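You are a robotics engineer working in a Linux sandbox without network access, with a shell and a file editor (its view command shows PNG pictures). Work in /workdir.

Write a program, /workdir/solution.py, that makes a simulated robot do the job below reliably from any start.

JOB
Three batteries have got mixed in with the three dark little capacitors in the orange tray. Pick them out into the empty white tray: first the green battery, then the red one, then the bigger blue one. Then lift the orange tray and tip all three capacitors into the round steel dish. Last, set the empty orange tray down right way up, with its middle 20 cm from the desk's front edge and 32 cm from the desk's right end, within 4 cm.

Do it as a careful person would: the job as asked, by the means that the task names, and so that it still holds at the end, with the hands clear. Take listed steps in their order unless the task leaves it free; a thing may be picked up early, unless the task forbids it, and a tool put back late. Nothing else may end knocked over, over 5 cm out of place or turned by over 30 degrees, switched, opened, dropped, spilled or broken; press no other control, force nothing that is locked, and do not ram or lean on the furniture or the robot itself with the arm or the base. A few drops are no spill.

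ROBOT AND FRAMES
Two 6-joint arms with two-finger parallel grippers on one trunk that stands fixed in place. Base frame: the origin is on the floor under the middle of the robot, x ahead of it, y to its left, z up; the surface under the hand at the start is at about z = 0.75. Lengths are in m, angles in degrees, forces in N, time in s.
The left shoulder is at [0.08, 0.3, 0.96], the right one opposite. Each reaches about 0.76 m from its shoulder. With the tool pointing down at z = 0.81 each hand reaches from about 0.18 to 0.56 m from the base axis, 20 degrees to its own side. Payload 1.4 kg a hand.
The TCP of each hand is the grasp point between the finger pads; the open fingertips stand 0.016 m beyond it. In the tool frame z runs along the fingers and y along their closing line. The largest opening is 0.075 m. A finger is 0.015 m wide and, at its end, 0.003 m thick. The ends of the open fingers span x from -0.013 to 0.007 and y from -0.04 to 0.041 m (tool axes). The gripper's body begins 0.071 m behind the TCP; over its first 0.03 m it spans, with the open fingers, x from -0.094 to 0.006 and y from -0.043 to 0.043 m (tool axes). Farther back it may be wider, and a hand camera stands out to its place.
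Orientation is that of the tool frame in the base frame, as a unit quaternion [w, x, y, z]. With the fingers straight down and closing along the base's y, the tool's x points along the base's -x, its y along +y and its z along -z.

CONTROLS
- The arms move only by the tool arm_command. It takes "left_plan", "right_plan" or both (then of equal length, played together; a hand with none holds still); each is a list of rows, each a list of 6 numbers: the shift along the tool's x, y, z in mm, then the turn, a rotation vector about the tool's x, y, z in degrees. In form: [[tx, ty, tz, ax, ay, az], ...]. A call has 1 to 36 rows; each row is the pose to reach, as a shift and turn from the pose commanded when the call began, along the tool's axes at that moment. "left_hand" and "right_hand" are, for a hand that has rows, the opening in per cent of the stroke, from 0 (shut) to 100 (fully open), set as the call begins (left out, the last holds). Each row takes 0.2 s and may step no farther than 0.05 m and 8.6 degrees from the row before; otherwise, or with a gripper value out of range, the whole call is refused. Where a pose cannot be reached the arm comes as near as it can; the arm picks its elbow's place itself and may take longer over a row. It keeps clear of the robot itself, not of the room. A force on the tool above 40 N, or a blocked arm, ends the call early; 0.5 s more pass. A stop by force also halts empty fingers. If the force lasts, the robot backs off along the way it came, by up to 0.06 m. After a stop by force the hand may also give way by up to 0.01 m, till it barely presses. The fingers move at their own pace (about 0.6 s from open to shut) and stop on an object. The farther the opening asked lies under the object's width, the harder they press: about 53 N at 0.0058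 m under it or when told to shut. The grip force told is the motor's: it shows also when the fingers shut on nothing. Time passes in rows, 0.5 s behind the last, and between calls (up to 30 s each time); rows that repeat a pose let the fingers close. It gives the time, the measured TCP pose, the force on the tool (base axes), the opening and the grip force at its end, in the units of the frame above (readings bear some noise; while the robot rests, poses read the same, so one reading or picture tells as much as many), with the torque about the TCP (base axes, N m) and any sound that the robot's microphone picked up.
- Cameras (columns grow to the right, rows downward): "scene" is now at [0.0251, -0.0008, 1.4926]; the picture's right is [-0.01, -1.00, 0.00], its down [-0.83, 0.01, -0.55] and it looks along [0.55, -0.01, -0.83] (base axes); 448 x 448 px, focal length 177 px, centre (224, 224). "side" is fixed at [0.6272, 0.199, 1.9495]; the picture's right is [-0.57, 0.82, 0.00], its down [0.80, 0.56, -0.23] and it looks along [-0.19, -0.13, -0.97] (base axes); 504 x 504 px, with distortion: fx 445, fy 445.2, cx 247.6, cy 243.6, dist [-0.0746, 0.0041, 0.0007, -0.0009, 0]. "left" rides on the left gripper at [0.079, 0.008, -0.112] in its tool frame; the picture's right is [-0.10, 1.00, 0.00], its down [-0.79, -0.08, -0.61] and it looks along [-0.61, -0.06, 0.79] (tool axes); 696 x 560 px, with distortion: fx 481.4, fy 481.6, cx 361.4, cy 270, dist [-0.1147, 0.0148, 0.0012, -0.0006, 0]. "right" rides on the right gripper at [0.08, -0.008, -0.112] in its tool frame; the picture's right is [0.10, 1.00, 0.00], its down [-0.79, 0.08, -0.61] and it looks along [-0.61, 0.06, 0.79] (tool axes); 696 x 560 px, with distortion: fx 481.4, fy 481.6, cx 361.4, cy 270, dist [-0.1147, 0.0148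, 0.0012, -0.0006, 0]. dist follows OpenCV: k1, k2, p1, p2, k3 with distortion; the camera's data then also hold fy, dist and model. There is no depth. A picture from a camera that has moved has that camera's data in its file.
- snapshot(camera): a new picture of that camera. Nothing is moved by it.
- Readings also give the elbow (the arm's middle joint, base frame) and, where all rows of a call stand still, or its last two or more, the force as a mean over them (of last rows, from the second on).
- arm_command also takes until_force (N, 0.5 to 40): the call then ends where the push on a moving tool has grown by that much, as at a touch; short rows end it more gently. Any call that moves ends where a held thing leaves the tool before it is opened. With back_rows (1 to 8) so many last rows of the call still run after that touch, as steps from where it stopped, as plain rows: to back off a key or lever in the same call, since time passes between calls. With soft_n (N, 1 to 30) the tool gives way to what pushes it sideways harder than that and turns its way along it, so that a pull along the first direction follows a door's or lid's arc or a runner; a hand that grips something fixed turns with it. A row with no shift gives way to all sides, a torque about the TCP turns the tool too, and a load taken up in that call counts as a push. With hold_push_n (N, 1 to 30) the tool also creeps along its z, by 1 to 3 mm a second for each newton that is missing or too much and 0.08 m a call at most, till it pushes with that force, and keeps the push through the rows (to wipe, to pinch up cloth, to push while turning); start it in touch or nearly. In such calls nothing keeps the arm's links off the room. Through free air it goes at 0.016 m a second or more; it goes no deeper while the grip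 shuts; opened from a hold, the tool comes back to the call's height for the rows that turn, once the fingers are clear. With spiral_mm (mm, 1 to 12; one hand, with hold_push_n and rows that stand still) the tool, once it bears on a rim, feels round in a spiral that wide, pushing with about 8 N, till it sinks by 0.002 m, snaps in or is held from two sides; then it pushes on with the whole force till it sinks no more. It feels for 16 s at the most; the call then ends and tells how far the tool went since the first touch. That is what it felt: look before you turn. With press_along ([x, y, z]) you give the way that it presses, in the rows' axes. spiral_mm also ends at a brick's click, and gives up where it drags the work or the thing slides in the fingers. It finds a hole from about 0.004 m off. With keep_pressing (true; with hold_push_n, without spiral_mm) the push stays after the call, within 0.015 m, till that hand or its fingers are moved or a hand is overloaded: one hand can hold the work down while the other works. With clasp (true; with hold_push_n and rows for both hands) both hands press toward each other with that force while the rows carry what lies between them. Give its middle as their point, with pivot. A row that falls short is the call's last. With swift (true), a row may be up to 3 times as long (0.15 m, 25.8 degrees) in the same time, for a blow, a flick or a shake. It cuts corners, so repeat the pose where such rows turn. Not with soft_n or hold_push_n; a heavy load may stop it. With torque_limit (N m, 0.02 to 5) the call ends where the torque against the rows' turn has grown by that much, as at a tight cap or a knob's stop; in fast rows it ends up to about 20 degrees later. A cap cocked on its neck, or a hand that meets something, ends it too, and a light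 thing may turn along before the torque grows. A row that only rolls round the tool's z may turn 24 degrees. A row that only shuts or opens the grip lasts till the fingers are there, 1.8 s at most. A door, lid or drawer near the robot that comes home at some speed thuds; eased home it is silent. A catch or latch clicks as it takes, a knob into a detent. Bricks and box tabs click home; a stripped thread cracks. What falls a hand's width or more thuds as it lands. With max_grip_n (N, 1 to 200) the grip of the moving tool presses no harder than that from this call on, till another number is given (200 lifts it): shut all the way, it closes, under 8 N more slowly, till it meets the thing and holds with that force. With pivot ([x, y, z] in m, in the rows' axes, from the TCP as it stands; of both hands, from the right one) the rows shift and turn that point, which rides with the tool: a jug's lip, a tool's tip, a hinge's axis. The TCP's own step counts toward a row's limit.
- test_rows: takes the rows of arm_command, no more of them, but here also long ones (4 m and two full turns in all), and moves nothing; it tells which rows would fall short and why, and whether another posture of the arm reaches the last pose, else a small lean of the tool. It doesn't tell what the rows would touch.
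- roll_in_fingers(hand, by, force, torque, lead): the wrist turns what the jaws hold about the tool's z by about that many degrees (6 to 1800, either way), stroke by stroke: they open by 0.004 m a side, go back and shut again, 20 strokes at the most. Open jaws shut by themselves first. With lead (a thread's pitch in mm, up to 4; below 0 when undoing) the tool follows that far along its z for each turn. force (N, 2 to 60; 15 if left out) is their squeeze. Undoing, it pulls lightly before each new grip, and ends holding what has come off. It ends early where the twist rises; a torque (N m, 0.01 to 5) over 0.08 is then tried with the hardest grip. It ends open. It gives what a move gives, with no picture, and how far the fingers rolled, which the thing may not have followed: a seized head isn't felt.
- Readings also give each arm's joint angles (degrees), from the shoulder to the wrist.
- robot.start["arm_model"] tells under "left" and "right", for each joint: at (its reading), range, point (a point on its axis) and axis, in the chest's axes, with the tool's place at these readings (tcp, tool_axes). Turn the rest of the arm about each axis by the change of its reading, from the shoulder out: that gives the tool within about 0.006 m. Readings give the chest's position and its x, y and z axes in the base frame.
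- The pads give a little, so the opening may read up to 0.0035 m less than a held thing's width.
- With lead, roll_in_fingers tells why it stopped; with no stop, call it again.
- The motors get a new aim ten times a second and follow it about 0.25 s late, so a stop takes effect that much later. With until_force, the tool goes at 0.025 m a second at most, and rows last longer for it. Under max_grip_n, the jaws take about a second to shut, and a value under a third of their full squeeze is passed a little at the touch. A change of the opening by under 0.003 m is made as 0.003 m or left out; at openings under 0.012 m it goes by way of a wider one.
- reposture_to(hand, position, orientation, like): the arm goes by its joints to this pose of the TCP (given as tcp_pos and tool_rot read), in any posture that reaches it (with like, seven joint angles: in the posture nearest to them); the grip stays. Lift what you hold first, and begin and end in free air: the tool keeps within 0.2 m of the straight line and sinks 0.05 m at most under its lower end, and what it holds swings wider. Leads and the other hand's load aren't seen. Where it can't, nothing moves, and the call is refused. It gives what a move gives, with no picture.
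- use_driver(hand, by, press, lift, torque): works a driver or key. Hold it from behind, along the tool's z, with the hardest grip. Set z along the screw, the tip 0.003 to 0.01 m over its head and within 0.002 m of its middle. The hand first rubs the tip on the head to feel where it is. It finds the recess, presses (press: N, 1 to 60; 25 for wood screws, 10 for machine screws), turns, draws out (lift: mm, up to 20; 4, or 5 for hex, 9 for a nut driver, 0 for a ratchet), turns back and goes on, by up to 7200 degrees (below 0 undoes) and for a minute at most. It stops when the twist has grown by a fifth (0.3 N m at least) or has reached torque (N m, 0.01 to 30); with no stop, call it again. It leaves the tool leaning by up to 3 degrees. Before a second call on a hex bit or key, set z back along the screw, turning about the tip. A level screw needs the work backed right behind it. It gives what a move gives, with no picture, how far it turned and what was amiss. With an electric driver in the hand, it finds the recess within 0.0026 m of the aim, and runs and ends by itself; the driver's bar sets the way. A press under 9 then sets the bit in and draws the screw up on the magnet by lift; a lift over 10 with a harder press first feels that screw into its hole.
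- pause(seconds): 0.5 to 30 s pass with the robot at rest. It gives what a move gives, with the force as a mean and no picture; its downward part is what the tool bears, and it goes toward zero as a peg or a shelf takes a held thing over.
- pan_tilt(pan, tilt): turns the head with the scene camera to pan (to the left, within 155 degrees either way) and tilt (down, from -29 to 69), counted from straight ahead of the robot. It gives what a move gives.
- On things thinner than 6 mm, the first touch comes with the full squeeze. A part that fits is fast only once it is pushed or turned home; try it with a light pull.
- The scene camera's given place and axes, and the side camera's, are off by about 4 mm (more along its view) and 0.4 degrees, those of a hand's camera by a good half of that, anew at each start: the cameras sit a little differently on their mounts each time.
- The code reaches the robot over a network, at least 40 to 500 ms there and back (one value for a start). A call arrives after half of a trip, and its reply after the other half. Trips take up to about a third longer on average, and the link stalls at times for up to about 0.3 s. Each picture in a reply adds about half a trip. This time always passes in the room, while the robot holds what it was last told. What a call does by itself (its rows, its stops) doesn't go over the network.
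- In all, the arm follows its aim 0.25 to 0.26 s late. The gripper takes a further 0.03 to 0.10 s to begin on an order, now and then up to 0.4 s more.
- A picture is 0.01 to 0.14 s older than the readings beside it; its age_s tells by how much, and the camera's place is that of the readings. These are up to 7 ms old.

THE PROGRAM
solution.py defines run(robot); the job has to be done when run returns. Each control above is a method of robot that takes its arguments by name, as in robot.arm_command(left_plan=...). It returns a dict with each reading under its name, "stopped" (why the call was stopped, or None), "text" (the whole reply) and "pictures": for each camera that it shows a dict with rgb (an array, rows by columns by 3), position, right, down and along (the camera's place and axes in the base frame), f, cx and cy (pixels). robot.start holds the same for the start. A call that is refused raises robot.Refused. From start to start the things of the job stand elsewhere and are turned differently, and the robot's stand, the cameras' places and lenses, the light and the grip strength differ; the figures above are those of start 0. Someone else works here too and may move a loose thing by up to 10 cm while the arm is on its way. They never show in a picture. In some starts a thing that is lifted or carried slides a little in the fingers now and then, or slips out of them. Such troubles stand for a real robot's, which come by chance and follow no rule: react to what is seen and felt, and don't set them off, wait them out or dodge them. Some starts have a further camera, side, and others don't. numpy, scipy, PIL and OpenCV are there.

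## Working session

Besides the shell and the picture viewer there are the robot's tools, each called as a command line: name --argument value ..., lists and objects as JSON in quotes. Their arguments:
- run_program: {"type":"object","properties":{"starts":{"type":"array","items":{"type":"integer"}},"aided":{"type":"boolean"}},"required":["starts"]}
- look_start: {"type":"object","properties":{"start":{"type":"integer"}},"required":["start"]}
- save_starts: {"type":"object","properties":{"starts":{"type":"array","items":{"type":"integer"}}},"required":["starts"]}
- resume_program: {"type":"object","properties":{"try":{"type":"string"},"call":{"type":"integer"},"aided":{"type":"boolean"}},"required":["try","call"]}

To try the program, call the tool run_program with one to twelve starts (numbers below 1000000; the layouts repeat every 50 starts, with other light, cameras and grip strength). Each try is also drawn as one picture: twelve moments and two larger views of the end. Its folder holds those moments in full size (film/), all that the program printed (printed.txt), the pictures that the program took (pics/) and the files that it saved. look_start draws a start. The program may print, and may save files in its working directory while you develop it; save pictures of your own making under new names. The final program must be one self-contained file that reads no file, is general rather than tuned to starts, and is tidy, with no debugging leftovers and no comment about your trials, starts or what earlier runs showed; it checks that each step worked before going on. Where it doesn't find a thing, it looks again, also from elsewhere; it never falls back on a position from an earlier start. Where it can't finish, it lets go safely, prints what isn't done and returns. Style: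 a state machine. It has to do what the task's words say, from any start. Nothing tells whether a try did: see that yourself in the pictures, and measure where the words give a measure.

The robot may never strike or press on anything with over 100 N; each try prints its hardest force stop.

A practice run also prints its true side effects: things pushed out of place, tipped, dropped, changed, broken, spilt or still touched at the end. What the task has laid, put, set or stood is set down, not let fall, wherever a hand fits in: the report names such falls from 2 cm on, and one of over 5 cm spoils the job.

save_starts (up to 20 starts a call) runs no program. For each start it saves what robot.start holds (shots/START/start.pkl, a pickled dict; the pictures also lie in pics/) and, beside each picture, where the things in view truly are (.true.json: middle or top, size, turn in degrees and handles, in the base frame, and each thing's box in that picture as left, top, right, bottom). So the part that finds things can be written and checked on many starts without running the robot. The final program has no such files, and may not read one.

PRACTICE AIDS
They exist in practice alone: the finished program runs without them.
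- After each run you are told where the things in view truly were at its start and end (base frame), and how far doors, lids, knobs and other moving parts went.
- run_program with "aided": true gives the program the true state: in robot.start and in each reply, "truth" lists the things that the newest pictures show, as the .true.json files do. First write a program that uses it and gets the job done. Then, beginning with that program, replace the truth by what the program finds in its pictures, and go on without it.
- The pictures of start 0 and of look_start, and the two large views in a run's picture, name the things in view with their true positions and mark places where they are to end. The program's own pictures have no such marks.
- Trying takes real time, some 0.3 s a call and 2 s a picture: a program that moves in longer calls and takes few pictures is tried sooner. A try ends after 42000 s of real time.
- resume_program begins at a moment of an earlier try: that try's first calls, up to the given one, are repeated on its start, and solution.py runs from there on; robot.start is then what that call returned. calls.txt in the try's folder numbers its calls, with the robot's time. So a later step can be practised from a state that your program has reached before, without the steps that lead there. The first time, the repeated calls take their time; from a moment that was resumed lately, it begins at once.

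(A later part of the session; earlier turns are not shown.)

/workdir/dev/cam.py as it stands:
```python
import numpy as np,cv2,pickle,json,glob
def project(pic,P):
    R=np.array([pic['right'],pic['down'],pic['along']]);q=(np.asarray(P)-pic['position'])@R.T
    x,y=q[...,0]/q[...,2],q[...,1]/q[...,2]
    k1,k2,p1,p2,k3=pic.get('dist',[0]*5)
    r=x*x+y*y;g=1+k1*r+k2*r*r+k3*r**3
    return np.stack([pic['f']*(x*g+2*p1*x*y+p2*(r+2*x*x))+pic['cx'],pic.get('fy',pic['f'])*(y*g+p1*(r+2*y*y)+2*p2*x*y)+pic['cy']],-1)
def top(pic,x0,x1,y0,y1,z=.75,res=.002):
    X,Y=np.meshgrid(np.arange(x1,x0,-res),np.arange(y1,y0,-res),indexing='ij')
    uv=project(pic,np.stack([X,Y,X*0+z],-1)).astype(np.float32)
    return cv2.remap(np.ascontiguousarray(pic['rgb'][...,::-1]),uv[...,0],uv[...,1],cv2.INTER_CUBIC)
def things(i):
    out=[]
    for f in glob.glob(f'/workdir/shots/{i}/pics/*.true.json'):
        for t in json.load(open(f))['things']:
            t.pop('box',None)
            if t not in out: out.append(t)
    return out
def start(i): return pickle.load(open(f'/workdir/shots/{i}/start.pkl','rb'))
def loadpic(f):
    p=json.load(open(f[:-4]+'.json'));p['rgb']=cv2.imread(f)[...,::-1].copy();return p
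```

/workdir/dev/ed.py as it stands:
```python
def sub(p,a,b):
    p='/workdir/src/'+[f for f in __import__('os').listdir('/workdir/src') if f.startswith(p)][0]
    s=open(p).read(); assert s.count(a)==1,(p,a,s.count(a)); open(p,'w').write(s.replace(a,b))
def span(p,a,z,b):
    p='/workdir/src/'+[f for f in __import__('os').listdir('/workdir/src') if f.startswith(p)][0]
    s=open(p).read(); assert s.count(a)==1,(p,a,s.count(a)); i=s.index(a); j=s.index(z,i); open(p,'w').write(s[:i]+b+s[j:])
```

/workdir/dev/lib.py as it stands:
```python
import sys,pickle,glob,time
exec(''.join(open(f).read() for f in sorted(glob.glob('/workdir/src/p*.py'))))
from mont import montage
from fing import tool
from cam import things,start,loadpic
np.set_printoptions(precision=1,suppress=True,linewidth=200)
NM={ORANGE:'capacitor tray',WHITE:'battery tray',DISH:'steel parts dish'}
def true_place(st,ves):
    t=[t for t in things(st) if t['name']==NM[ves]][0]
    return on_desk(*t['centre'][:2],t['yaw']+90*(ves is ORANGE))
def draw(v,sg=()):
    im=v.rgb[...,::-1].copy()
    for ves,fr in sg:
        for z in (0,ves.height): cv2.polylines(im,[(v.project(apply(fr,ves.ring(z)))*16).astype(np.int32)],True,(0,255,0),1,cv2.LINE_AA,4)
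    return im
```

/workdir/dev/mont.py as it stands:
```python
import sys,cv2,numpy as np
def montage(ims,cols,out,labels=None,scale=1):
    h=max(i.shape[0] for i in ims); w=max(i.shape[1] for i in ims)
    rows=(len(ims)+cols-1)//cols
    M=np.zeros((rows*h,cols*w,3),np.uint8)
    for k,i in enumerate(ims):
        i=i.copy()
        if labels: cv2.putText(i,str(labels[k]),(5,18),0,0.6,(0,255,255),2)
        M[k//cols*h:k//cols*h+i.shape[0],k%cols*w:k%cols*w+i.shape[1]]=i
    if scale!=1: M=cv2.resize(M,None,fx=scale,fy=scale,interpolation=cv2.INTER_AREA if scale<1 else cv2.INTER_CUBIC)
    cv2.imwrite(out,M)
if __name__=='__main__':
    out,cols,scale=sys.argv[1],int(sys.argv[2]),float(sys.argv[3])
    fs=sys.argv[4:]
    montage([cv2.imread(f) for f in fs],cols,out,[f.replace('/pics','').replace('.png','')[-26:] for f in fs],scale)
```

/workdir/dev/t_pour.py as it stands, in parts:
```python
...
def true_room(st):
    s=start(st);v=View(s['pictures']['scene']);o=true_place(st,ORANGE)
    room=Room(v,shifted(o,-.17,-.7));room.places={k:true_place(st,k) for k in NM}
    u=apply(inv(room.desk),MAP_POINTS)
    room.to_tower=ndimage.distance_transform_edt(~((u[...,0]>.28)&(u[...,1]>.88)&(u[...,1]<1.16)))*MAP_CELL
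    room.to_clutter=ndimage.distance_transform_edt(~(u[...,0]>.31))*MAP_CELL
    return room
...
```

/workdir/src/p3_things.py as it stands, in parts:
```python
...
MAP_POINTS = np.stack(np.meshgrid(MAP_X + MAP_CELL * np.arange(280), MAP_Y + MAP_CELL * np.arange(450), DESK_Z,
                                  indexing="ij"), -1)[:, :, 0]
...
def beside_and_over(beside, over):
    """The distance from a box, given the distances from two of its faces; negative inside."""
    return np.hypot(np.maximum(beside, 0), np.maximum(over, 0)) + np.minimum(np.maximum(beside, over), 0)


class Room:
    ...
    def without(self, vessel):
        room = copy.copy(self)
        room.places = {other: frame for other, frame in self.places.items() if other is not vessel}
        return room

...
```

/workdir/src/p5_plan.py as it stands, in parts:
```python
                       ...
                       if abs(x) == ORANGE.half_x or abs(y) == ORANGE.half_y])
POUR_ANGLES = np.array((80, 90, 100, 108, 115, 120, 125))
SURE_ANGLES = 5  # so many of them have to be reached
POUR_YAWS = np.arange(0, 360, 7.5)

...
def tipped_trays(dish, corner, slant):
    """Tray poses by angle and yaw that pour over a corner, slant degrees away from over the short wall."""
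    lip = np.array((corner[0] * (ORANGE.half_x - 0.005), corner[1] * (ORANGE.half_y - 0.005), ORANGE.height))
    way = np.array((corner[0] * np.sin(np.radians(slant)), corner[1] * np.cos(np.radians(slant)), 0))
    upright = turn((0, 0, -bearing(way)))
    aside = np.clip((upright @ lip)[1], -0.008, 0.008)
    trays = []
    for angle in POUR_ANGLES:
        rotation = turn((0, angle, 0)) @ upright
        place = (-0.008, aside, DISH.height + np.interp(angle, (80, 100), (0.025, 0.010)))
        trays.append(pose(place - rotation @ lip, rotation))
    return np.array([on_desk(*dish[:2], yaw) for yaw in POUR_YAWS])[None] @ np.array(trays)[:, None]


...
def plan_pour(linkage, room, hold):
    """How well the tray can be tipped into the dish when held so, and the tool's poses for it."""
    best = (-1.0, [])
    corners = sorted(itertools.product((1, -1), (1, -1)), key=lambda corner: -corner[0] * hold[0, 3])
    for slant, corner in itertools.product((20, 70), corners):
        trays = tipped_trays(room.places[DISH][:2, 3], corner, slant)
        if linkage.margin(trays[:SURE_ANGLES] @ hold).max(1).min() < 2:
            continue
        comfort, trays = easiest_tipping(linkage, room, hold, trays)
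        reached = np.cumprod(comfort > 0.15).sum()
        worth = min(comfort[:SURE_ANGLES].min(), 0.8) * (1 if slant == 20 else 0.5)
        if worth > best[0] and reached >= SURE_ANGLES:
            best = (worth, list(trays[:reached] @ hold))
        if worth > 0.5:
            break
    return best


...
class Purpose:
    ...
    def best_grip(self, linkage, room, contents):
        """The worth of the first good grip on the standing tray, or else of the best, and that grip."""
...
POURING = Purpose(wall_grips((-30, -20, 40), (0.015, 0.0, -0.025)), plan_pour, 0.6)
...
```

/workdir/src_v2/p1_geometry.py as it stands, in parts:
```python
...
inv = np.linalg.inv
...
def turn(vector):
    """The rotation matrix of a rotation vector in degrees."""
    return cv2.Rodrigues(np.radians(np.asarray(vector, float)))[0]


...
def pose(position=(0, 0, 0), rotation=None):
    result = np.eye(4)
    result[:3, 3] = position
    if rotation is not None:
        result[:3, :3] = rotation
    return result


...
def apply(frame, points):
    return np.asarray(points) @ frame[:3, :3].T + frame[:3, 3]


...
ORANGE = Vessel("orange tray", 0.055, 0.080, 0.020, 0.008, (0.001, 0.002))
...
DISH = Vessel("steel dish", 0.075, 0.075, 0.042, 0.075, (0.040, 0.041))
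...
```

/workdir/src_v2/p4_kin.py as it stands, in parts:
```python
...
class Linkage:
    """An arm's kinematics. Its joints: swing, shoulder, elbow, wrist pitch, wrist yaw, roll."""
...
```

```bash
cd /workdir; cat dev/t_pour.py | head -30; cat > /tmp/e.py <<'E'
from ed import *
sub('p5','''POUR_ANGLES = np.array((80, 90, 100, 108, 115, 120, 125))
SURE_ANGLES = 5  # so many of them have to be reached
''','''POUR_ANGLES = np.array((70, 78, 90, 100, 108, 115, 120, 125))
LIP_HEIGHTS = np.array((25, -10, -12, -12, -8, -2, 2, 5)) / 1000  # over the dish's rim: a short fall, no bouncing out
SURE_ANGLES = 6  # so many of them have to be reached
SLANTS = (20, 70)
''')
sub('p5','''    for angle in POUR_ANGLES:
        rotation = turn((0, angle, 0)) @ upright
        place = (-0.008, aside, DISH.height + np.interp(angle, (80, 100), (0.025, 0.010)))
        trays.append(pose(place - rotation @ lip, rotation))
''','''    for angle, height in zip(POUR_ANGLES, LIP_HEIGHTS):
        rotation = turn((0, angle, 0)) @ upright
        trays.append(pose((-0.008, aside, DISH.height + height) - rotation @ lip, rotation))
''')
sub('p5','itertools.product((20, 70), corners)','itertools.product(SLANTS, corners)')
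sub('p5','(1 if slant == 20 else 0.5)','(1 if slant == SLANTS[0] else 0.5)')
E
dev/py /tmp/e.py; cat > dev/t_slant.py <<'E'
from t_pour import *
import lib
from multiprocessing import Pool
def one(a):
    st,slant,dip=a
    lib.SLANTS=(slant,); lib.LIP_HEIGHTS=np.array((25,-10,-12,-12,-8,-2,2,5))/1000+np.r_[0,[dip]*7]/1000
    s=start(st);L=Linkage(s,'left')
    room=true_room(st);u=apply(inv(room.desk),MAP_POINTS)
    room.to_tower=beside_and_over(.275-u[...,0],.882-u[...,1])-.015
    w,g=POURING.best_grip(L,room,np.empty((0,3)))
    if g is None: return (-1,0,0)
    n=len(plan_pour(L,room.without(ORANGE),g)[1])
    return w,n,int(np.flatnonzero([(x==g).all() for x in POURING.grips])[0])
if __name__=='__main__':
    with Pool(2) as p:
        for slant,dip in eval(sys.argv[1]):
            t=time.time(); r=np.array(p.map(one,[(s,slant,dip) for s in range(0,50)]))
            print('slant',slant,'dip',dip,'worth pct',np.round(np.percentile(r[:,0],(0,4,10,25,50)),2).tolist(),'n',np.bincount(r[:,1].astype(int))[6:],'grips',dict(zip(*[x.tolist() for x in np.unique(r[:,2].astype(int),return_counts=True)])),round(time.time()-t),flush=True)
E
timeout 570 dev/py t_slant.py "[(20,22),(20,0),(30,0),(38,0),(45,0)]"
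```

```text
from lib import *
def true_room(st):
    s=start(st);v=View(s['pictures']['scene']);o=true_place(st,ORANGE)
    room=Room(v,shifted(o,-.17,-.7));room.places={k:true_place(st,k) for k in NM}
    u=apply(inv(room.desk),MAP_POINTS)
    room.to_tower=ndimage.distance_transform_edt(~((u[...,0]>.28)&(u[...,1]>.88)&(u[...,1]<1.16)))*MAP_CELL
    room.to_clutter=ndimage.distance_transform_edt(~(u[...,0]>.31))*MAP_CELL
    return room
if __name__=='__main__':
  L=Linkage(start(0),'left')
  for st in map(int,sys.argv[1:]):
    room=true_room(st);o=room.places.pop(ORANGE)
    G=wall_grips((-30,-25,-20,-10,0,20,30));e=np.minimum(ease(L,room,o@G),L.margin(shifted(o,z=.06)@G)/12)
    res=[];t=time.time()
    for g,ee in zip(G[e>.2],e[e>.2]):
        for c in itertools.product((1,-1),(1,-1)):
            for sl in (20,45,70):
                cf,tr=plan_pour(L,room,g,c,sl)
                res.append((min(cf[:-1].min(),ee),ee,cf,g,c,sl,tr))
    res.sort(key=lambda r:-r[0]);print(st,(e>.2).sum(),'%.0fs'%(time.time()-t),o[:2,3]*100,room.places[DISH][:2,3]*100)
    for r in res[:3]: print('  ','%.1f'%r[1],r[2],r[3][:3,3]*1e3,'z',r[3][:3,2]*10,r[4],r[5],L.joints(r[6][-2]@r[3]).round())
slant 20 dip 22 worth pct [0.52, 0.8, 0.8, 0.8, 0.8] n [ 0 27 23] grips {0: 49, 52: 1} 8
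slant 20 dip 0 worth pct [0.44, 0.8, 0.8, 0.8, 0.8] n [ 3 41  6] grips {0: 49, 53: 1} 8
slant 30 dip 0 worth pct [-1.0, 0.8, 0.8, 0.8, 0.8] n [ 5 44] grips {0: 50} 8
slant 38 dip 0 worth pct [-1.0, 0.64, 0.65, 0.65, 0.65] n [25 24] grips {0: 50} 8
slant 45 dip 0 worth pct [0.34, 0.58, 0.62, 0.65, 0.8] n [39 11] grips {0: 35, 6: 3, 7: 1, 14: 5, 44: 3, 51: 1, 53: 1, 67: 1} 9
```

```bash
cd /workdir; python3 -c "import mujoco; print('version', mujoco.__version__)"; echo rc $?; cat > /tmp/a.py <<'E'
from lib import *
for t in things(0):
    if t['name'] in('capacitor','steel parts dish','capacitor tray'): print({k:v for k,v in t.items() if k in('name','size','centre','yaw','tilt')})
import cv2
L=[('024_start120','084_left',(100,130,560,290)),('025_start127','135_left',(300,70,440,190)),('025_start124','133_left',(230,10,520,300)),('024_start101','139_left',(0,110,260,330)),('025_start124','116_scene',(200,160,280,240)),('025_start127','111_scene',(195,160,275,240))]
ims=[]
for r,n,(a,b,c,d) in L:
    im=cv2.imread(f'/workdir/runs/{r}/pics/{n}.png')[b:d,a:c]; k=min(460/im.shape[1],400/im.shape[0])
    ims.append(cv2.resize(im,None,fx=k,fy=k,interpolation=cv2.INTER_CUBIC))
montage(ims,3,'/workdir/dev/m1.png',[f'{r[4:]} {n}' for r,n,_ in L])
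E
dev/py /tmp/a.py
```

```text
version 3.10.0
rc 0
{'name': 'capacitor tray', 'centre': [0.52, 0.2, 0.76], 'size': [0.16, 0.11, 0.02], 'yaw': -90.0, 'tilt': 0}
{'name': 'steel parts dish', 'centre': [0.468, 0.028, 0.771], 'size': [0.15, 0.146, 0.042], 'yaw': 178.0, 'tilt': 0}
{'name': 'capacitor', 'centre': [0.555, 0.249, 0.759], 'size': [0.038, 0.009, 0.009], 'yaw': -90.0, 'tilt': 0}
{'name': 'capacitor', 'centre': [0.558, 0.209, 0.758], 'size': [0.03, 0.007, 0.007], 'yaw': -90.0, 'tilt': 0}
{'name': 'capacitor', 'centre': [0.555, 0.164, 0.76], 'size': [0.043, 0.012, 0.012], 'yaw': -90.0, 'tilt': 0}
```

```bash
cd /workdir && ls && wc -l src/* && md5sum solution.py && cat build.sh && ls runs | tail -8
```

```text
build.sh
dev
pics
runs
shots
solution.py
src
src_v1
src_v2
start0
  165 src/p1_geometry.py
  297 src/p2_vision.py
  244 src/p3_things.py
  156 src/p4_kin.py
  189 src/p5_plan.py
  151 src/p6_arm.py
  423 src/p7_job.py
 1625 total
4e32ec9fdc8516e2ed8bc543f93d1c56  solution.py
#!/bin/bash
# ./build.sh clean | debug [extra files]
cd /workdir
mode=$1; shift
if [ "$mode" = clean ]; then cat src/p*.py | grep -v '#D$' > solution.py
else cat src/p*.py dev/debug.py "$@" > solution.py; fi
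python3 -c "import ast;ast.parse(open('solution.py').read())" && wc -l solution.py
025_start125
025_start126
025_start127
025_start128
025_start129
025_start130
025_start131
025_start132
```

```bash
cd /workdir && cat src/p5*
```

```text
# ---------------------------------------------------------------- planning with a small part

FINGER_REACH, FINGER_THICKNESS = 0.015, 0.004  # of the piece of a finger that is low enough to meet things
RELEASE = 0.012  # the fingers open by this much to let go


def plan_pinch(part, frame, obstacles):
    """Where the fingers have most room beside a lying part: the point between them, their opening, what is spare."""
    local = apply(inv(frame), obstacles)
    choices = []
    for along in np.array((0, 0.15, -0.15, 0.3, -0.3)) * part.length:
        beside = local[abs(local[:, 0] - along) < FINGER_REACH, 1]
        gaps = np.array([np.min(side * beside[side * beside > 0], initial=1.0) for side in (1, -1)]) - part.diameter / 2
        spare = np.clip((gaps - FINGER_THICKNESS) / 2, -0.002, 0.008)
        choices.append((spare.min() - 0.15 * abs(along), along, *spare))
    _, along, left, right = max(choices)
    return (along, (left - right) / 2, 0), part.diameter + left + right, min(left, right)


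def slot_choices(room, part, hold, obstacles):
    """Tool poses that lay the held part in its tray, and their costs: free room counts most, then a tidy row."""
    fingers = rectangle(FINGER_REACH, (part.diameter + RELEASE) / 2 + FINGER_THICKNESS) + (hold[0, 3], 0, 0)
    footprint = np.vstack([part.outline, fingers])
    choices = np.array(list(itertools.product(np.arange(-3, 4) * 0.01, np.arange(-4, 5) * 0.011, range(-90, 91, 15))))
    middle = room.places[part.home][:3, 3] + (0, 0, TRAY_FLOOR)
    slots = np.array([pose(middle + (x, y, 0), turn((0, 0, yaw))) for x, y, yaw in choices])
    free = cKDTree(obstacles[:, :2]).query(balls_at(slots, footprint)[..., :2])[0].min(-1)
    in_row = (-0.01, {GREEN: 0.033, BLUE: -0.033}.get(part, 0.0))
    costs = norm(choices[:, :2] - in_row, axis=1) * 8 + abs(choices[:, 2]) / 150 - np.minimum(free, 0.008) * 250
    return slots @ hold, costs


# ---------------------------------------------------------------- planning with the tray

TRAY_BALLS = np.array([(x, y, z, 0.0) for z in (0, ORANGE.height)
                       for x in np.linspace(-1, 1, 5) * ORANGE.half_x for y in np.linspace(-1, 1, 7) * ORANGE.half_y
                       if abs(x) == ORANGE.half_x or abs(y) == ORANGE.half_y])
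POUR_ANGLES = np.array((70, 78, 90, 100, 108, 115, 120, 125))
LIP_HEIGHTS = np.array((25, -10, -12, -12, -8, -2, 2, 5)) / 1000  # over the dish's rim: a short fall, no bouncing out
SURE_ANGLES = 6  # so many of them have to be reached
SLANTS = (20, 70)
POUR_YAWS = np.arange(0, 360, 7.5)


def wall_grips(leans, offsets):
    """Poses in the tray's frame in which the fingers pinch one of its walls, clear of the corners."""
    grips = []
    for lean, offset, yaw, side in itertools.product(leans, offsets, (0, 90, 180, 270), (1, -1)):
        along, across = (ORANGE.half_x, ORANGE.half_y)[::1 if yaw % 180 == 0 else -1]
        if offset + 0.018 + 0.016 * np.tan(np.radians(32 - lean)) < along and -offset + 0.028 < along:
            point = heading(yaw) * offset + heading(yaw + 90) * side * (across - TRAY_WALL / 2)
            grips.append(grip_pose((*point[:2], TRAY_FLOOR), yaw, lean))
    return np.array(grips)


def tray_load(hold):
    """Balls in the tool frame that cover the held tray."""
    return np.c_[apply(inv(hold), TRAY_BALLS[:, :3]), TRAY_BALLS[:, 3]]


def ease_to_take(linkage, room, tools):
    """How comfortable it is to be at tool poses with open fingers, and to go straight up from them."""
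    fingers = 0.8 + room_for(room, tools, TIP_BALLS, desk=False) / 0.012
    return np.min([ease(linkage, room, tools), fingers, linkage.margin(shifted(tools, z=0.05)) / 12], axis=0)


def tipped_trays(dish, corner, slant):
    """Tray poses by angle and yaw that pour over a corner, slant degrees away from over the short wall."""
    lip = np.array((corner[0] * (ORANGE.half_x - 0.005), corner[1] * (ORANGE.half_y - 0.005), ORANGE.height))
    way = np.array((corner[0] * np.sin(np.radians(slant)), corner[1] * np.cos(np.radians(slant)), 0))
    upright = turn((0, 0, -bearing(way)))
    aside = np.clip((upright @ lip)[1], -0.008, 0.008)
    trays = []
    for angle, height in zip(POUR_ANGLES, LIP_HEIGHTS):
        rotation = turn((0, angle, 0)) @ upright
        trays.append(pose((-0.008, aside, DISH.height + height) - rotation @ lip, rotation))
    return np.array([on_desk(*dish[:2], yaw) for yaw in POUR_YAWS])[None] @ np.array(trays)[:, None]


def easiest_tipping(linkage, room, hold, trays):
    """The easiest way through the tipped trays: the comfort and the tray's pose at each angle."""
    tools = trays @ hold
    comfort = np.minimum(ease(linkage, room, tools), room_for(room, trays, TRAY_BALLS, ignore=(DISH,)) / 0.015)
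    cost = np.exp(-3 * np.clip(comfort, -3, 1.5))
    cost[SURE_ANGLES:] = np.minimum(cost[SURE_ANGLES:], 0.8) / 4
    joints = linkage.joints(tools)
    swerve = abs(wrap(POUR_YAWS[:, None] - POUR_YAWS))
    links = [cost[row][:, None] + (abs(joints[row][:, None] - joints[row - 1]).max(-1) / 50) ** 4
             + swerve * 0.003 + 1e6 * (swerve > 16) for row in range(1, len(cost))]
    columns = cheapest_chain(cost[0], links)[1]
    rows = np.arange(len(cost))
    return comfort[rows, columns], trays[rows, columns]


def plan_pour(linkage, room, hold):
    """How well the tray can be tipped into the dish when held so, and the tool's poses for it."""
    best = (-1.0, [])
    corners = sorted(itertools.product((1, -1), (1, -1)), key=lambda corner: -corner[0] * hold[0, 3])
    for slant, corner in itertools.product(SLANTS, corners):
        trays = tipped_trays(room.places[DISH][:2, 3], corner, slant)
        if linkage.margin(trays[:SURE_ANGLES] @ hold).max(1).min() < 2:
            continue
        comfort, trays = easiest_tipping(linkage, room, hold, trays)
        reached = np.cumprod(comfort > 0.15).sum()
        worth = min(comfort[:SURE_ANGLES].min(), 0.8) * (1 if slant == SLANTS[0] else 0.5)
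        if worth > best[0] and reached >= SURE_ANGLES:
            best = (worth, list(trays[:reached] @ hold))
        if worth > 0.5:
            break
    return best


def spot_comfort(room, spots):
    """How well the tray can stand at level poses."""
    rims = balls_at(spots, TRAY_BALLS[:len(TRAY_BALLS) // 2])
    from_edge = apply(inv(room.desk), rims)[..., 0].min(-1)
    return np.minimum(room.clearance(rims, desk=False).min(-1), from_edge) / 0.02


def plan_put_away(linkage, room, hold):
    """How well the tray, held so, can be put at its goal, and its pose there."""
    nudges = [(0, 0)] + [heading(yaw)[:2] * reach for reach in (0.008, 0.015, 0.022) for yaw in range(0, 360, 45)]
    choices = np.array([(*nudge, yaw) for nudge in nudges for yaw in range(0, 360, 15)])
    spots = np.array([room.goal @ pose((x, y, 0), turn((0, 0, yaw))) for x, y, yaw in choices])
    comfort = np.minimum(ease_to_take(linkage, room, spots @ hold), spot_comfort(room, spots))
    worth = np.minimum(comfort, 1) - norm(choices[:, :2], axis=1) * 20 - abs(wrap(choices[:, 2], 180)) / 300
    worth[comfort < 0.2] = -1
    return worth.max(), spots[worth.argmax()]


def free_spots(linkage, room, hold):
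    """Level poses at which the tray, held so, can be set down, and the comfort of each."""
    spots = np.array([room.desk @ pose((depth, along, 0)) for depth in np.arange(0.07, 0.27, 0.02)
                      for along in np.arange(0.2, 1.0, 0.02)])
    spots = spots[room.clearance(spots[:, :3, 3], desk=False) > ORANGE.half_x + 0.01]
    turns = np.array([pose(rotation=turn((0, 0, yaw))) for yaw in range(0, 360, 15)])
    spots = (spots[:, None] @ turns).reshape(-1, 4, 4)
    spots = spots[linkage.margin(spots @ hold) > 3]
    comfort = np.minimum(ease_to_take(linkage, room, spots @ hold), spot_comfort(room, spots))
    return spots[comfort > 0.2], comfort[comfort > 0.2]


@dataclass
class Purpose:
    """What the tray is taken for: the grips to choose from, what judges them, and the worth that is good enough."""
    grips: np.ndarray
    plan: object
    enough: float

    def best_grip(self, linkage, room, contents):
        """The worth of the first good grip on the standing tray, or else of the best, and that grip."""
        tools, around = room.places[ORANGE] @ self.grips, room.without(ORANGE)
        comforts = ease_to_take(linkage, around, tools)
        tips = tools[:, :3, 3] + 0.012 * tools[:, :3, 2]
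        awkward = tips[:, 2] > DESK_Z + 0.04  # at the raised end of a leaning tray
        if len(contents):
            awkward |= cKDTree(contents[:, :2]).query(tips[:, :2])[0] < 0.02
        comforts[awkward] = np.minimum(comforts[awkward], 0.2)
        best = (-1.0, None)
        for grip, comfort in zip(self.grips, comforts):
            if comfort > max(best[0], 0.15):
                worth = min(comfort, self.plan(linkage, around, grip)[0])
                if worth > best[0]:
                    best = (worth, grip)
                if worth > self.enough:
                    break
        return best

    def stopover(self, giver, takers, room, hold):
        """Where an arm can set the tray down so that it can be taken again for this purpose."""
        spots, comfort = free_spots(giver, room, hold)
        if not len(spots):
            raise Trouble("there is no room to set the tray down")
        onward = np.full(len(spots), -1.0)
        for taker, grip in itertools.product(takers, self.grips):
            tools = spots @ grip
            near = taker.margin(tools) > 3
            if near.any():
                worth = np.minimum(ease_to_take(taker, room, tools[near]), 2 * self.plan(taker, room, grip)[0] + 0.3)
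                onward[near] = np.maximum(onward[near], worth)
        worth = np.minimum(np.minimum(comfort, onward), 1.8) + 0.05 * np.minimum(comfort, 2)
        return spots[(worth - 0.2 * norm(spots[:, :2, 3] - room.goal[:2, 3], axis=1)).argmax()]


POURING = Purpose(wall_grips((-30, -20, 40), (0.015, 0.0, -0.025)), plan_pour, 0.6)
PUTTING_AWAY = Purpose(wall_grips((20, 35, 0, -20), (0.0, -0.025, 0.025)), plan_put_away, 0.95)
SHIFTING = Purpose(PUTTING_AWAY.grips, lambda *_: (1.0, None), 0.95)
```

```bash
cd /workdir && cat src/p7*
```

```text
# ---------------------------------------------------------------- the job

class Job:
    """The state machine. Each state does one step, checks it and returns the next state, or raises Trouble."""
    HEAD_POSES = ((-20, 60), (20, 60), (0, 48), (0, 57))
    MOST_POURS, MOST_SEARCHES = 4, 7

    def __init__(self, robot):
        self.robot = robot
        self.left, self.right = Arm(robot, "left"), Arm(robot, "right")
        self.arm = self.left
        self.room = None
        self.specks = []                   # small things that the head camera saw on the desk
        self.lying = {}                    # where each part was last seen
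        self.contents = np.empty((0, 3))   # points on what was last seen in the orange tray
        self.waiting = set(BATTERIES)      # the parts that are not known to be in their tray
        self.part = None                   # the one of them whose turn it is
        self.load = None                   # what the hand holds,
        self.hold = None                   # the tool's pose in the frame of that,
        self.taken_at = None               # and the tool's pose when it was taken
        self.pours = self.searches = 0
        self.emptied = self.leftovers = self.desk_searched = self.put_away = False
        self.fallen = False                # whether the orange tray lies where it has slipped out of the hand

    # ------------------------------------------------------------ looking

    def head_view(self):
        return View(self.robot.snapshot(camera="scene")["pictures"]["scene"])

    def sight(self, view, vessel):
        """Notes where a hand's picture shows a vessel. Tells whether it shows that surely."""
        arm, places = self.arm, self.room.places
        sighting = find_vessel(view, vessel, places[vessel], arm.errors)
        if vessel is ORANGE and self.fallen:
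            sighting = find_leaning_tray(view, places[ORANGE], arm.errors) or sighting
        dbg_sight(self, vessel, sighting)  #D
        if sighting is None:
            return False
        half_turn = abs(wrap(yaw_of(sighting.level) - yaw_of(places[vessel]))) > 90
        places[vessel] = sighting.level @ pose(rotation=turn((0, 0, 180 * half_turn)))
        if sighting.doubt > 0.005:
            return False
        if sighting.score > 0.85:
            arm.errors = sighting.errors
        if vessel is ORANGE:
            self.contents = tray_contents(view, sighting)
        return True

    def inspect(self, vessel, yaw=None, lean=15):
        """Looks at a vessel with the hand's camera, again from elsewhere till it is seen well."""
        for distance, slope in ((1.0, lean), (1.5, lean), (1.0, lean), (1.3, 15 - lean)):
            view = self.arm.look_at(self.room, self.room.places[vessel][:3, 3], yaw, slope, distance,
                                    None if self.load else Arm.STROKE)
            if self.sight(view, vessel):
                return view
        raise Trouble(f"the {vessel.name} is not found")

    def note_parts(self, view):
        """Notes where a hand's picture shows parts, and which of them are in their tray. Gives those it shows."""
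        seen = []
        for part in {*BATTERIES, self.part} - {self.load}:
            frame = find_part(view, part, self.arm.drift, self.room, astray=part is self.part)
            if frame is not None:
                seen.append(part)
                self.lying[part] = frame
                at_home = self.room.holder_of(frame[:3, 3]) is part.home
                self.waiting = self.waiting - {part} if at_home else self.waiting | {part}
        dbg_parts(self, seen)  #D
        return seen

    def views_of(self, places, **options):
        """Hand pictures of those places of the desk that the hand can get near."""
        for place in places:
            try:
                yield self.arm.look_at(self.room, place, **options)
            except Trouble as trouble:
                print("A place on the desk is passed over:", trouble)

    def views_for_battery(self):
        """Pictures of all the places where the battery may lie, the likeliest first."""
        yield self.inspect(ORANGE)
        if self.part in self.lying and self.room.holder_of(self.lying[self.part][:3, 3]) is None:
            yield from self.views_of([self.lying[self.part][:3, 3]])
        yield from self.views_of(self.specks)
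        yield self.inspect(WHITE)
        for yaw in (-70, 50):
            yield from self.views_of([frame[:3, 3] for frame in self.room.places.values()],
                                     yaw=yaw, lean=-10, distance=1.4)

    def views_for_capacitor(self):
        """Pictures of the desk round the dish, and of the specks that the head camera sees on it now."""
        for view in self.views_of([self.room.places[DISH][:3, 3]], lean=-20, distance=1.3):
            self.sight(view, DISH)
            yield view
        self.survey()
        yield from self.views_of(self.specks)

    def obstacles(self):
        """Points that the fingers and the part whose turn it is have to keep off."""
        contents = self.contents
        if self.load is None:
            along, across, _ = abs(apply(inv(self.lying[self.part]), contents)).T
            contents = contents[(along > self.part.length / 2 + 0.01) | (across > self.part.diameter / 2 + 0.004)]
        others = [apply(frame, part.outline) for part, frame in self.lying.items() if part is not self.part]
        return np.vstack([self.room.walls(), contents, *others])

    # ------------------------------------------------------------ moving

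    def use(self, arm):
        if arm is not self.arm:
            self.arm.park(self.room)
        self.arm = arm

    def hover(self, plan, look, height, **options):
        """Goes over a planned tool pose, looks and plans again until the pose stays as it is. Gives that pose."""
        target = plan()
        for _ in range(4):
            self.arm.travel(self.room, shifted(target, z=height), **options)
            seen = look(self.arm.look())
            before, target = target, plan()
            if seen and same_pose(before, target, 0.016, 20):
                return target
        raise Trouble("the place for the hand does not stay put")

    def let_go(self, target):
        """Sets the load down with the tool at a pose below it, opens and rises."""
        self.arm.touch_down(target)
        self.load = None
        self.arm.set_fingers(self.arm.opening + RELEASE)
        self.arm.rise(0.05)

    def holds(self, thing):
        return Arm.SHUT < self.arm.opening < 0.005 if thing is ORANGE else thing.fits(self.arm.opening)

    def check_held_tray(self):
        """Measures how the tray sits in the fingers now."""
        hold = find_held_tray(self.arm.look(), self.hold)
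        if hold is None:
            raise Trouble("the orange tray is not seen in the hand")
        self.hold = hold

    @property
    def purpose(self):
        return PUTTING_AWAY if self.emptied else SHIFTING if self.fallen else POURING

    # ------------------------------------------------------------ states

    def survey(self):
        """With the arms out of the way, the head finds the desk, the trays and the dish."""
        dbg("SURVEY")  #D
        for arm in (self.left, self.right):
            arm.park(self.room)
        for head_pose in (None, *self.HEAD_POSES):
            if head_pose:
                self.robot.pan_tilt(pan=head_pose[0], tilt=head_pose[1])
            view = self.head_view()
            if self.room is None and (desk := find_desk(view)) is not None:
                self.room = Room(view, desk)
            if self.room and self.room.update(view):
                break
        if self.room is None or len(self.room.places) < 3:
            self.room = self.room if self.taken_at is not None else None
            raise Trouble("the desk, the trays and the dish are not all found")
        self.specks = self.room.specks(view)[:6]
        dbg("room", self.room.goal[:2, 3] * 1e3, [p[:2, 3] * 1e3 for p in self.room.places.values()], "specks", np.array(self.specks) * 1e3)  #D
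        return self.choose_step

    def choose_step(self):
        self.part = next((part for part in BATTERIES if part in self.waiting), None)
        if self.part:
            return self.locate_battery
        if self.fallen:
            return self.check_fallen_tray
        if self.pours and not self.desk_searched and self.searches < self.MOST_SEARCHES:
            return self.search_desk
        return self.check_goal if self.put_away and self.emptied else self.take_tray

    def locate_battery(self):
        dbg("LOCATE", self.part.name)  #D
        self.use(self.left)
        for view in self.views_for_battery():
            if self.part in self.note_parts(view):
                return self.pick_part if self.part in self.waiting else self.choose_step
        raise Trouble(f"the {self.part.name} is not found")

    def pick_part(self):
        arm, room, part = self.arm, self.room, self.part
        dbg("PICK", part.name)  #D

        def pinch():
            return plan_pinch(part, self.lying[part], self.obstacles())

        def plan():
            choices, point = np.array(list(itertools.product((0, 180), range(0, 51, 5)))), pinch()[0]
            tools = np.array([self.lying[part] @ grip_pose(point, yaw, lean) for yaw, lean in choices])
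            over_home = [grip_pose(room.places[part.home][:3, 3] + (0, 0, 0.045), 0, lean) for _, lean in choices]
            cramped = np.clip(1 - ease(arm.linkage, room, np.array(over_home)), 0, 1)
            return arm.easiest(room, tools, abs(choices[:, 1] - 20) / 60 + 0.6 * cramped)

        def look(view):
            holder = room.holder_of(self.lying[part][:3, 3])
            for vessel in (holder,) if holder else (ORANGE, WHITE):
                self.sight(view, vessel)
            if part not in self.note_parts(view):
                raise Trouble(f"the {part.name} is no longer there")
            return True

        grip = self.hover(plan, look, 0.03, wanted=0.02, opening=0.04)
        _, opening, spare = pinch()
        dbg("   pinch", np.array(pinch()[0]) * 1e3, round(opening * 1e3, 1), round(spare * 1e3, 1))  #D
        height = arm.touch_down(grip, np.clip(spare / 2, 0.0008, 0.004), opening)
        if height < 0.005 and room.holder_of(grip[:3, 3]):
            arm.come_free()
        arm.set_fingers(0)
        if not self.holds(part):
            raise Trouble(f"the fingers missed the {part.name}")
        frame = self.lying.pop(part)
        frame = frame @ pose(rotation=turn((0, 0, 180 * (frame[:3, 1] @ grip[:3, 1] < 0))))
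        self.load, self.hold, self.taken_at = part, inv(frame) @ grip, grip
        self.hold[1, 3] = 0.0
        arm.rise(0.048)
        if part in BATTERIES and not shows_in_hand(arm.look(), part, self.hold):
            self.let_go(grip)
            raise Trouble(f"the {part.name} is not seen in the hand")
        return self.place_part

    def place_part(self):
        arm, room, part = self.arm, self.room, self.part
        dbg("PLACE", part.name)  #D

        def plan():
            return arm.easiest(room, *slot_choices(room, part, self.hold, self.obstacles()))

        def look(view):
            seen = self.sight(view, part.home)
            self.note_parts(view if seen else self.inspect(part.home))
            return seen

        self.let_go(self.hover(plan, look, 0.042, wanted=0.022))
        if part is CAPACITOR:
            self.waiting.remove(part)
            self.emptied = False
        elif part not in self.note_parts(arm.look()):
            self.note_parts(self.inspect(WHITE))
        return self.choose_step

    def choose_grip(self, arms):
        """An arm and its grip for what is to be done with the tray; failing that, for shifting the tray."""
        for purpose in (self.purpose, SHIFTING):
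            best = (0.0, None, None)
            for arm in arms:
                worth, grip = purpose.best_grip(arm.linkage, self.room, self.contents)
                dbg("   grip", arm.side, round(worth, 2), grip is not None and (grip[:3, 3] * 1e3, grip[:3, 2] * 10))  #D
                if worth > best[0]:
                    best = (worth, arm, grip)
                if worth > 0.3:
                    break
            if best[1]:
                return best[1:]
        raise Trouble("no hand can take the orange tray")

    def take_tray(self):
        room = self.room
        dbg("TAKE TRAY")  #D
        self.use(self.choose_grip((self.right, self.left) if self.emptied else (self.left, self.right))[0])
        arm = self.arm
        pouring = self.purpose is POURING
        if pouring:
            self.inspect(DISH)
        self.inspect(ORANGE)
        grip, place = self.choose_grip([arm])[1], room.places[ORANGE]

        def look(view):
            seen = self.sight(view, ORANGE)
            if not seen:
                self.inspect(ORANGE)
            if not same_pose(place, room.places[ORANGE], 0.04 if self.fallen else 0.015, 10):
                raise Trouble("the orange tray has been moved")
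            return seen

        target = self.hover(lambda: room.places[ORANGE] @ grip, look, 0.035, opening=0.026)
        if arm.touch_down(target) > 0.008:
            raise Trouble("the fingers do not get over the wall of the orange tray")
        arm.come_free()
        arm.set_fingers(0)
        if not self.holds(ORANGE):
            raise Trouble("the fingers missed the wall of the orange tray")
        self.load, self.hold, self.taken_at = ORANGE, grip, target
        self.put_away = self.fallen = False
        del room.places[ORANGE]
        arm.rise(0.05)
        self.check_held_tray()
        return self.pour if pouring else self.set_tray_down

    def pour(self):
        arm, room = self.arm, self.room
        dbg("POUR")  #D
        view = self.head_view()
        room.note(view, DISH, room.places[DISH])
        bare = room.desk_in_dish(view)
        if bare > 0.2:
            raise Trouble("the steel dish is not where it was")
        worth, tools = plan_pour(arm.linkage, room, self.hold)
        dbg("   pour", round(worth, 2), len(tools))  #D
        if not tools:
            return self.set_tray_down
        arm.travel(room, tools[0], tray_load(self.hold), step=0.015, sweep=4)
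        if room.desk_in_dish(self.head_view()) > bare + 0.05:
            arm.travel(room, arm.linkage.raised(self.taken_at, 0.1), tray_load(self.hold), step=0.015, sweep=4)
            return self.pour
        self.pours += 1
        self.desk_searched = False
        arm.move(*tools[1:], step=0.01, sweep=2)
        arm.move(*[tools[-3], tools[-1]] * 2)
        dbg_pour(self)  #D
        arm.move(*[arm.linkage.raised(tool, 0.015) for tool in tools[::-1]])
        self.emptied = True
        return self.set_tray_down

    def set_tray_down(self):
        """Sets the tray down at its goal if it is empty and the hand gets there, or else on the way."""
        arm, room = self.arm, self.room
        dbg("SET DOWN")  #D
        worth, spot = plan_put_away(arm.linkage, room, self.hold)
        at_goal = self.emptied and worth > -0.5
        if not at_goal:
            spot = self.purpose.stopover(arm.linkage, (self.left.linkage, self.right.linkage), room, self.hold)
        dbg("   spot", at_goal, spot[:2, 3] * 1e3, round(yaw_of(spot)))  #D
        arm.travel(room, shifted(spot @ self.hold, z=0.035), tray_load(self.hold), step=0.02, sweep=6)
        self.check_held_tray()
        self.let_go(spot @ self.hold)
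        room.places[ORANGE], self.put_away = spot, at_goal
        return self.check_tray

    def check_tray(self):
        """Looks down into the tray for capacitors."""
        dbg("CHECK TRAY")  #D
        self.inspect(ORANGE, bearing(self.arm.aim[:3, 1]) - 90, -20)
        area = len(np.unique((self.contents[:, :2] * 1000).round(), axis=0))
        dbg("   contents", area)  #D
        self.leftovers = area > 15
        if self.leftovers and self.pours < self.MOST_POURS:
            self.emptied = False
        return self.choose_step

    def check_fallen_tray(self):
        """Sees how the tray has landed. If it leans on something, it is first moved to a free spot."""
        dbg("CHECK FALLEN")  #D
        self.inspect(ORANGE)
        self.fallen = not is_level(self.room.places[ORANGE])
        return self.take_tray if self.fallen else self.choose_step

    def search_desk(self):
        """Looks for capacitors that have missed the dish; they go back into the tray, to be tipped again."""
        dbg("SEARCH")  #D
        self.part, self.searches = CAPACITOR, self.searches + 1
        self.waiting.discard(CAPACITOR)
        for view in self.views_for_capacitor():
            if CAPACITOR in self.note_parts(view):
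                self.use(self.left if self.lying[CAPACITOR][1, 3] + self.room.places[ORANGE][1, 3] > 0 else self.right)
                return self.pick_part
        self.desk_searched = True
        return self.choose_step

    def check_goal(self):
        self.survey()
        miss = (self.room.from_head[ORANGE] - self.room.goal)[:2, 3]
        print("off goal", miss * 1e3)  #D
        self.put_away = norm(miss) < 0.032
        return None if self.put_away else self.choose_step

    def recover(self):
        """Goes on with what is still in the hand, or else clears the hand and looks round afresh."""
        dbg("RECOVER")  #D
        if self.load and self.holds(self.load):
            return self.set_tray_down if self.load is ORANGE else self.place_part
        self.fallen |= self.load is ORANGE
        self.load = None
        self.arm.set_fingers(self.arm.opening + RELEASE)
        self.arm.rise(0.05)
        return self.survey

    def give_up(self):
        """Puts back what is in the hand and clears the hand away."""
        if self.load and self.holds(self.load):
            load = tray_load(self.hold) if self.load is ORANGE else TIP_BALLS
            self.arm.travel(self.room, shifted(self.taken_at, z=0.035), load)
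            self.let_go(self.taken_at)
        else:
            self.recover()
        self.arm.park(self.room)

    def not_done(self):
        steps = [f"putting the {part.name} in the {part.home.name}" for part in (*BATTERIES, CAPACITOR)
                 if part in self.waiting]
        steps += ["tipping the capacitors into the dish"] * (self.leftovers or not self.emptied)
        return steps + ["setting the orange tray down at its place"] * (not self.put_away)


MOST_STEPS, MOST_TROUBLES = 120, 12


def run(robot):
    job = Job(robot)
    failures = (Trouble, robot.Refused, ValueError, LookupError, cv2.error)
    state, troubles = job.survey, 0
    for _ in range(MOST_STEPS):
        try:
            state = state()
        except failures as trouble:
            print("Trouble:", trouble)
            dbg("TROUBLE", repr(trouble), "" if isinstance(trouble, Trouble) else __import__("traceback").format_exc())  #D
            state, troubles = job.recover, troubles + 1
        if state is None or troubles == MOST_TROUBLES:
            break
    if state is not None:
        try:
            job.give_up()
        except failures as trouble:
            print("Trouble while giving up:", trouble)
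    print("Not done: " + "; ".join(job.not_done()) if job.not_done() else "The job is done.")
```

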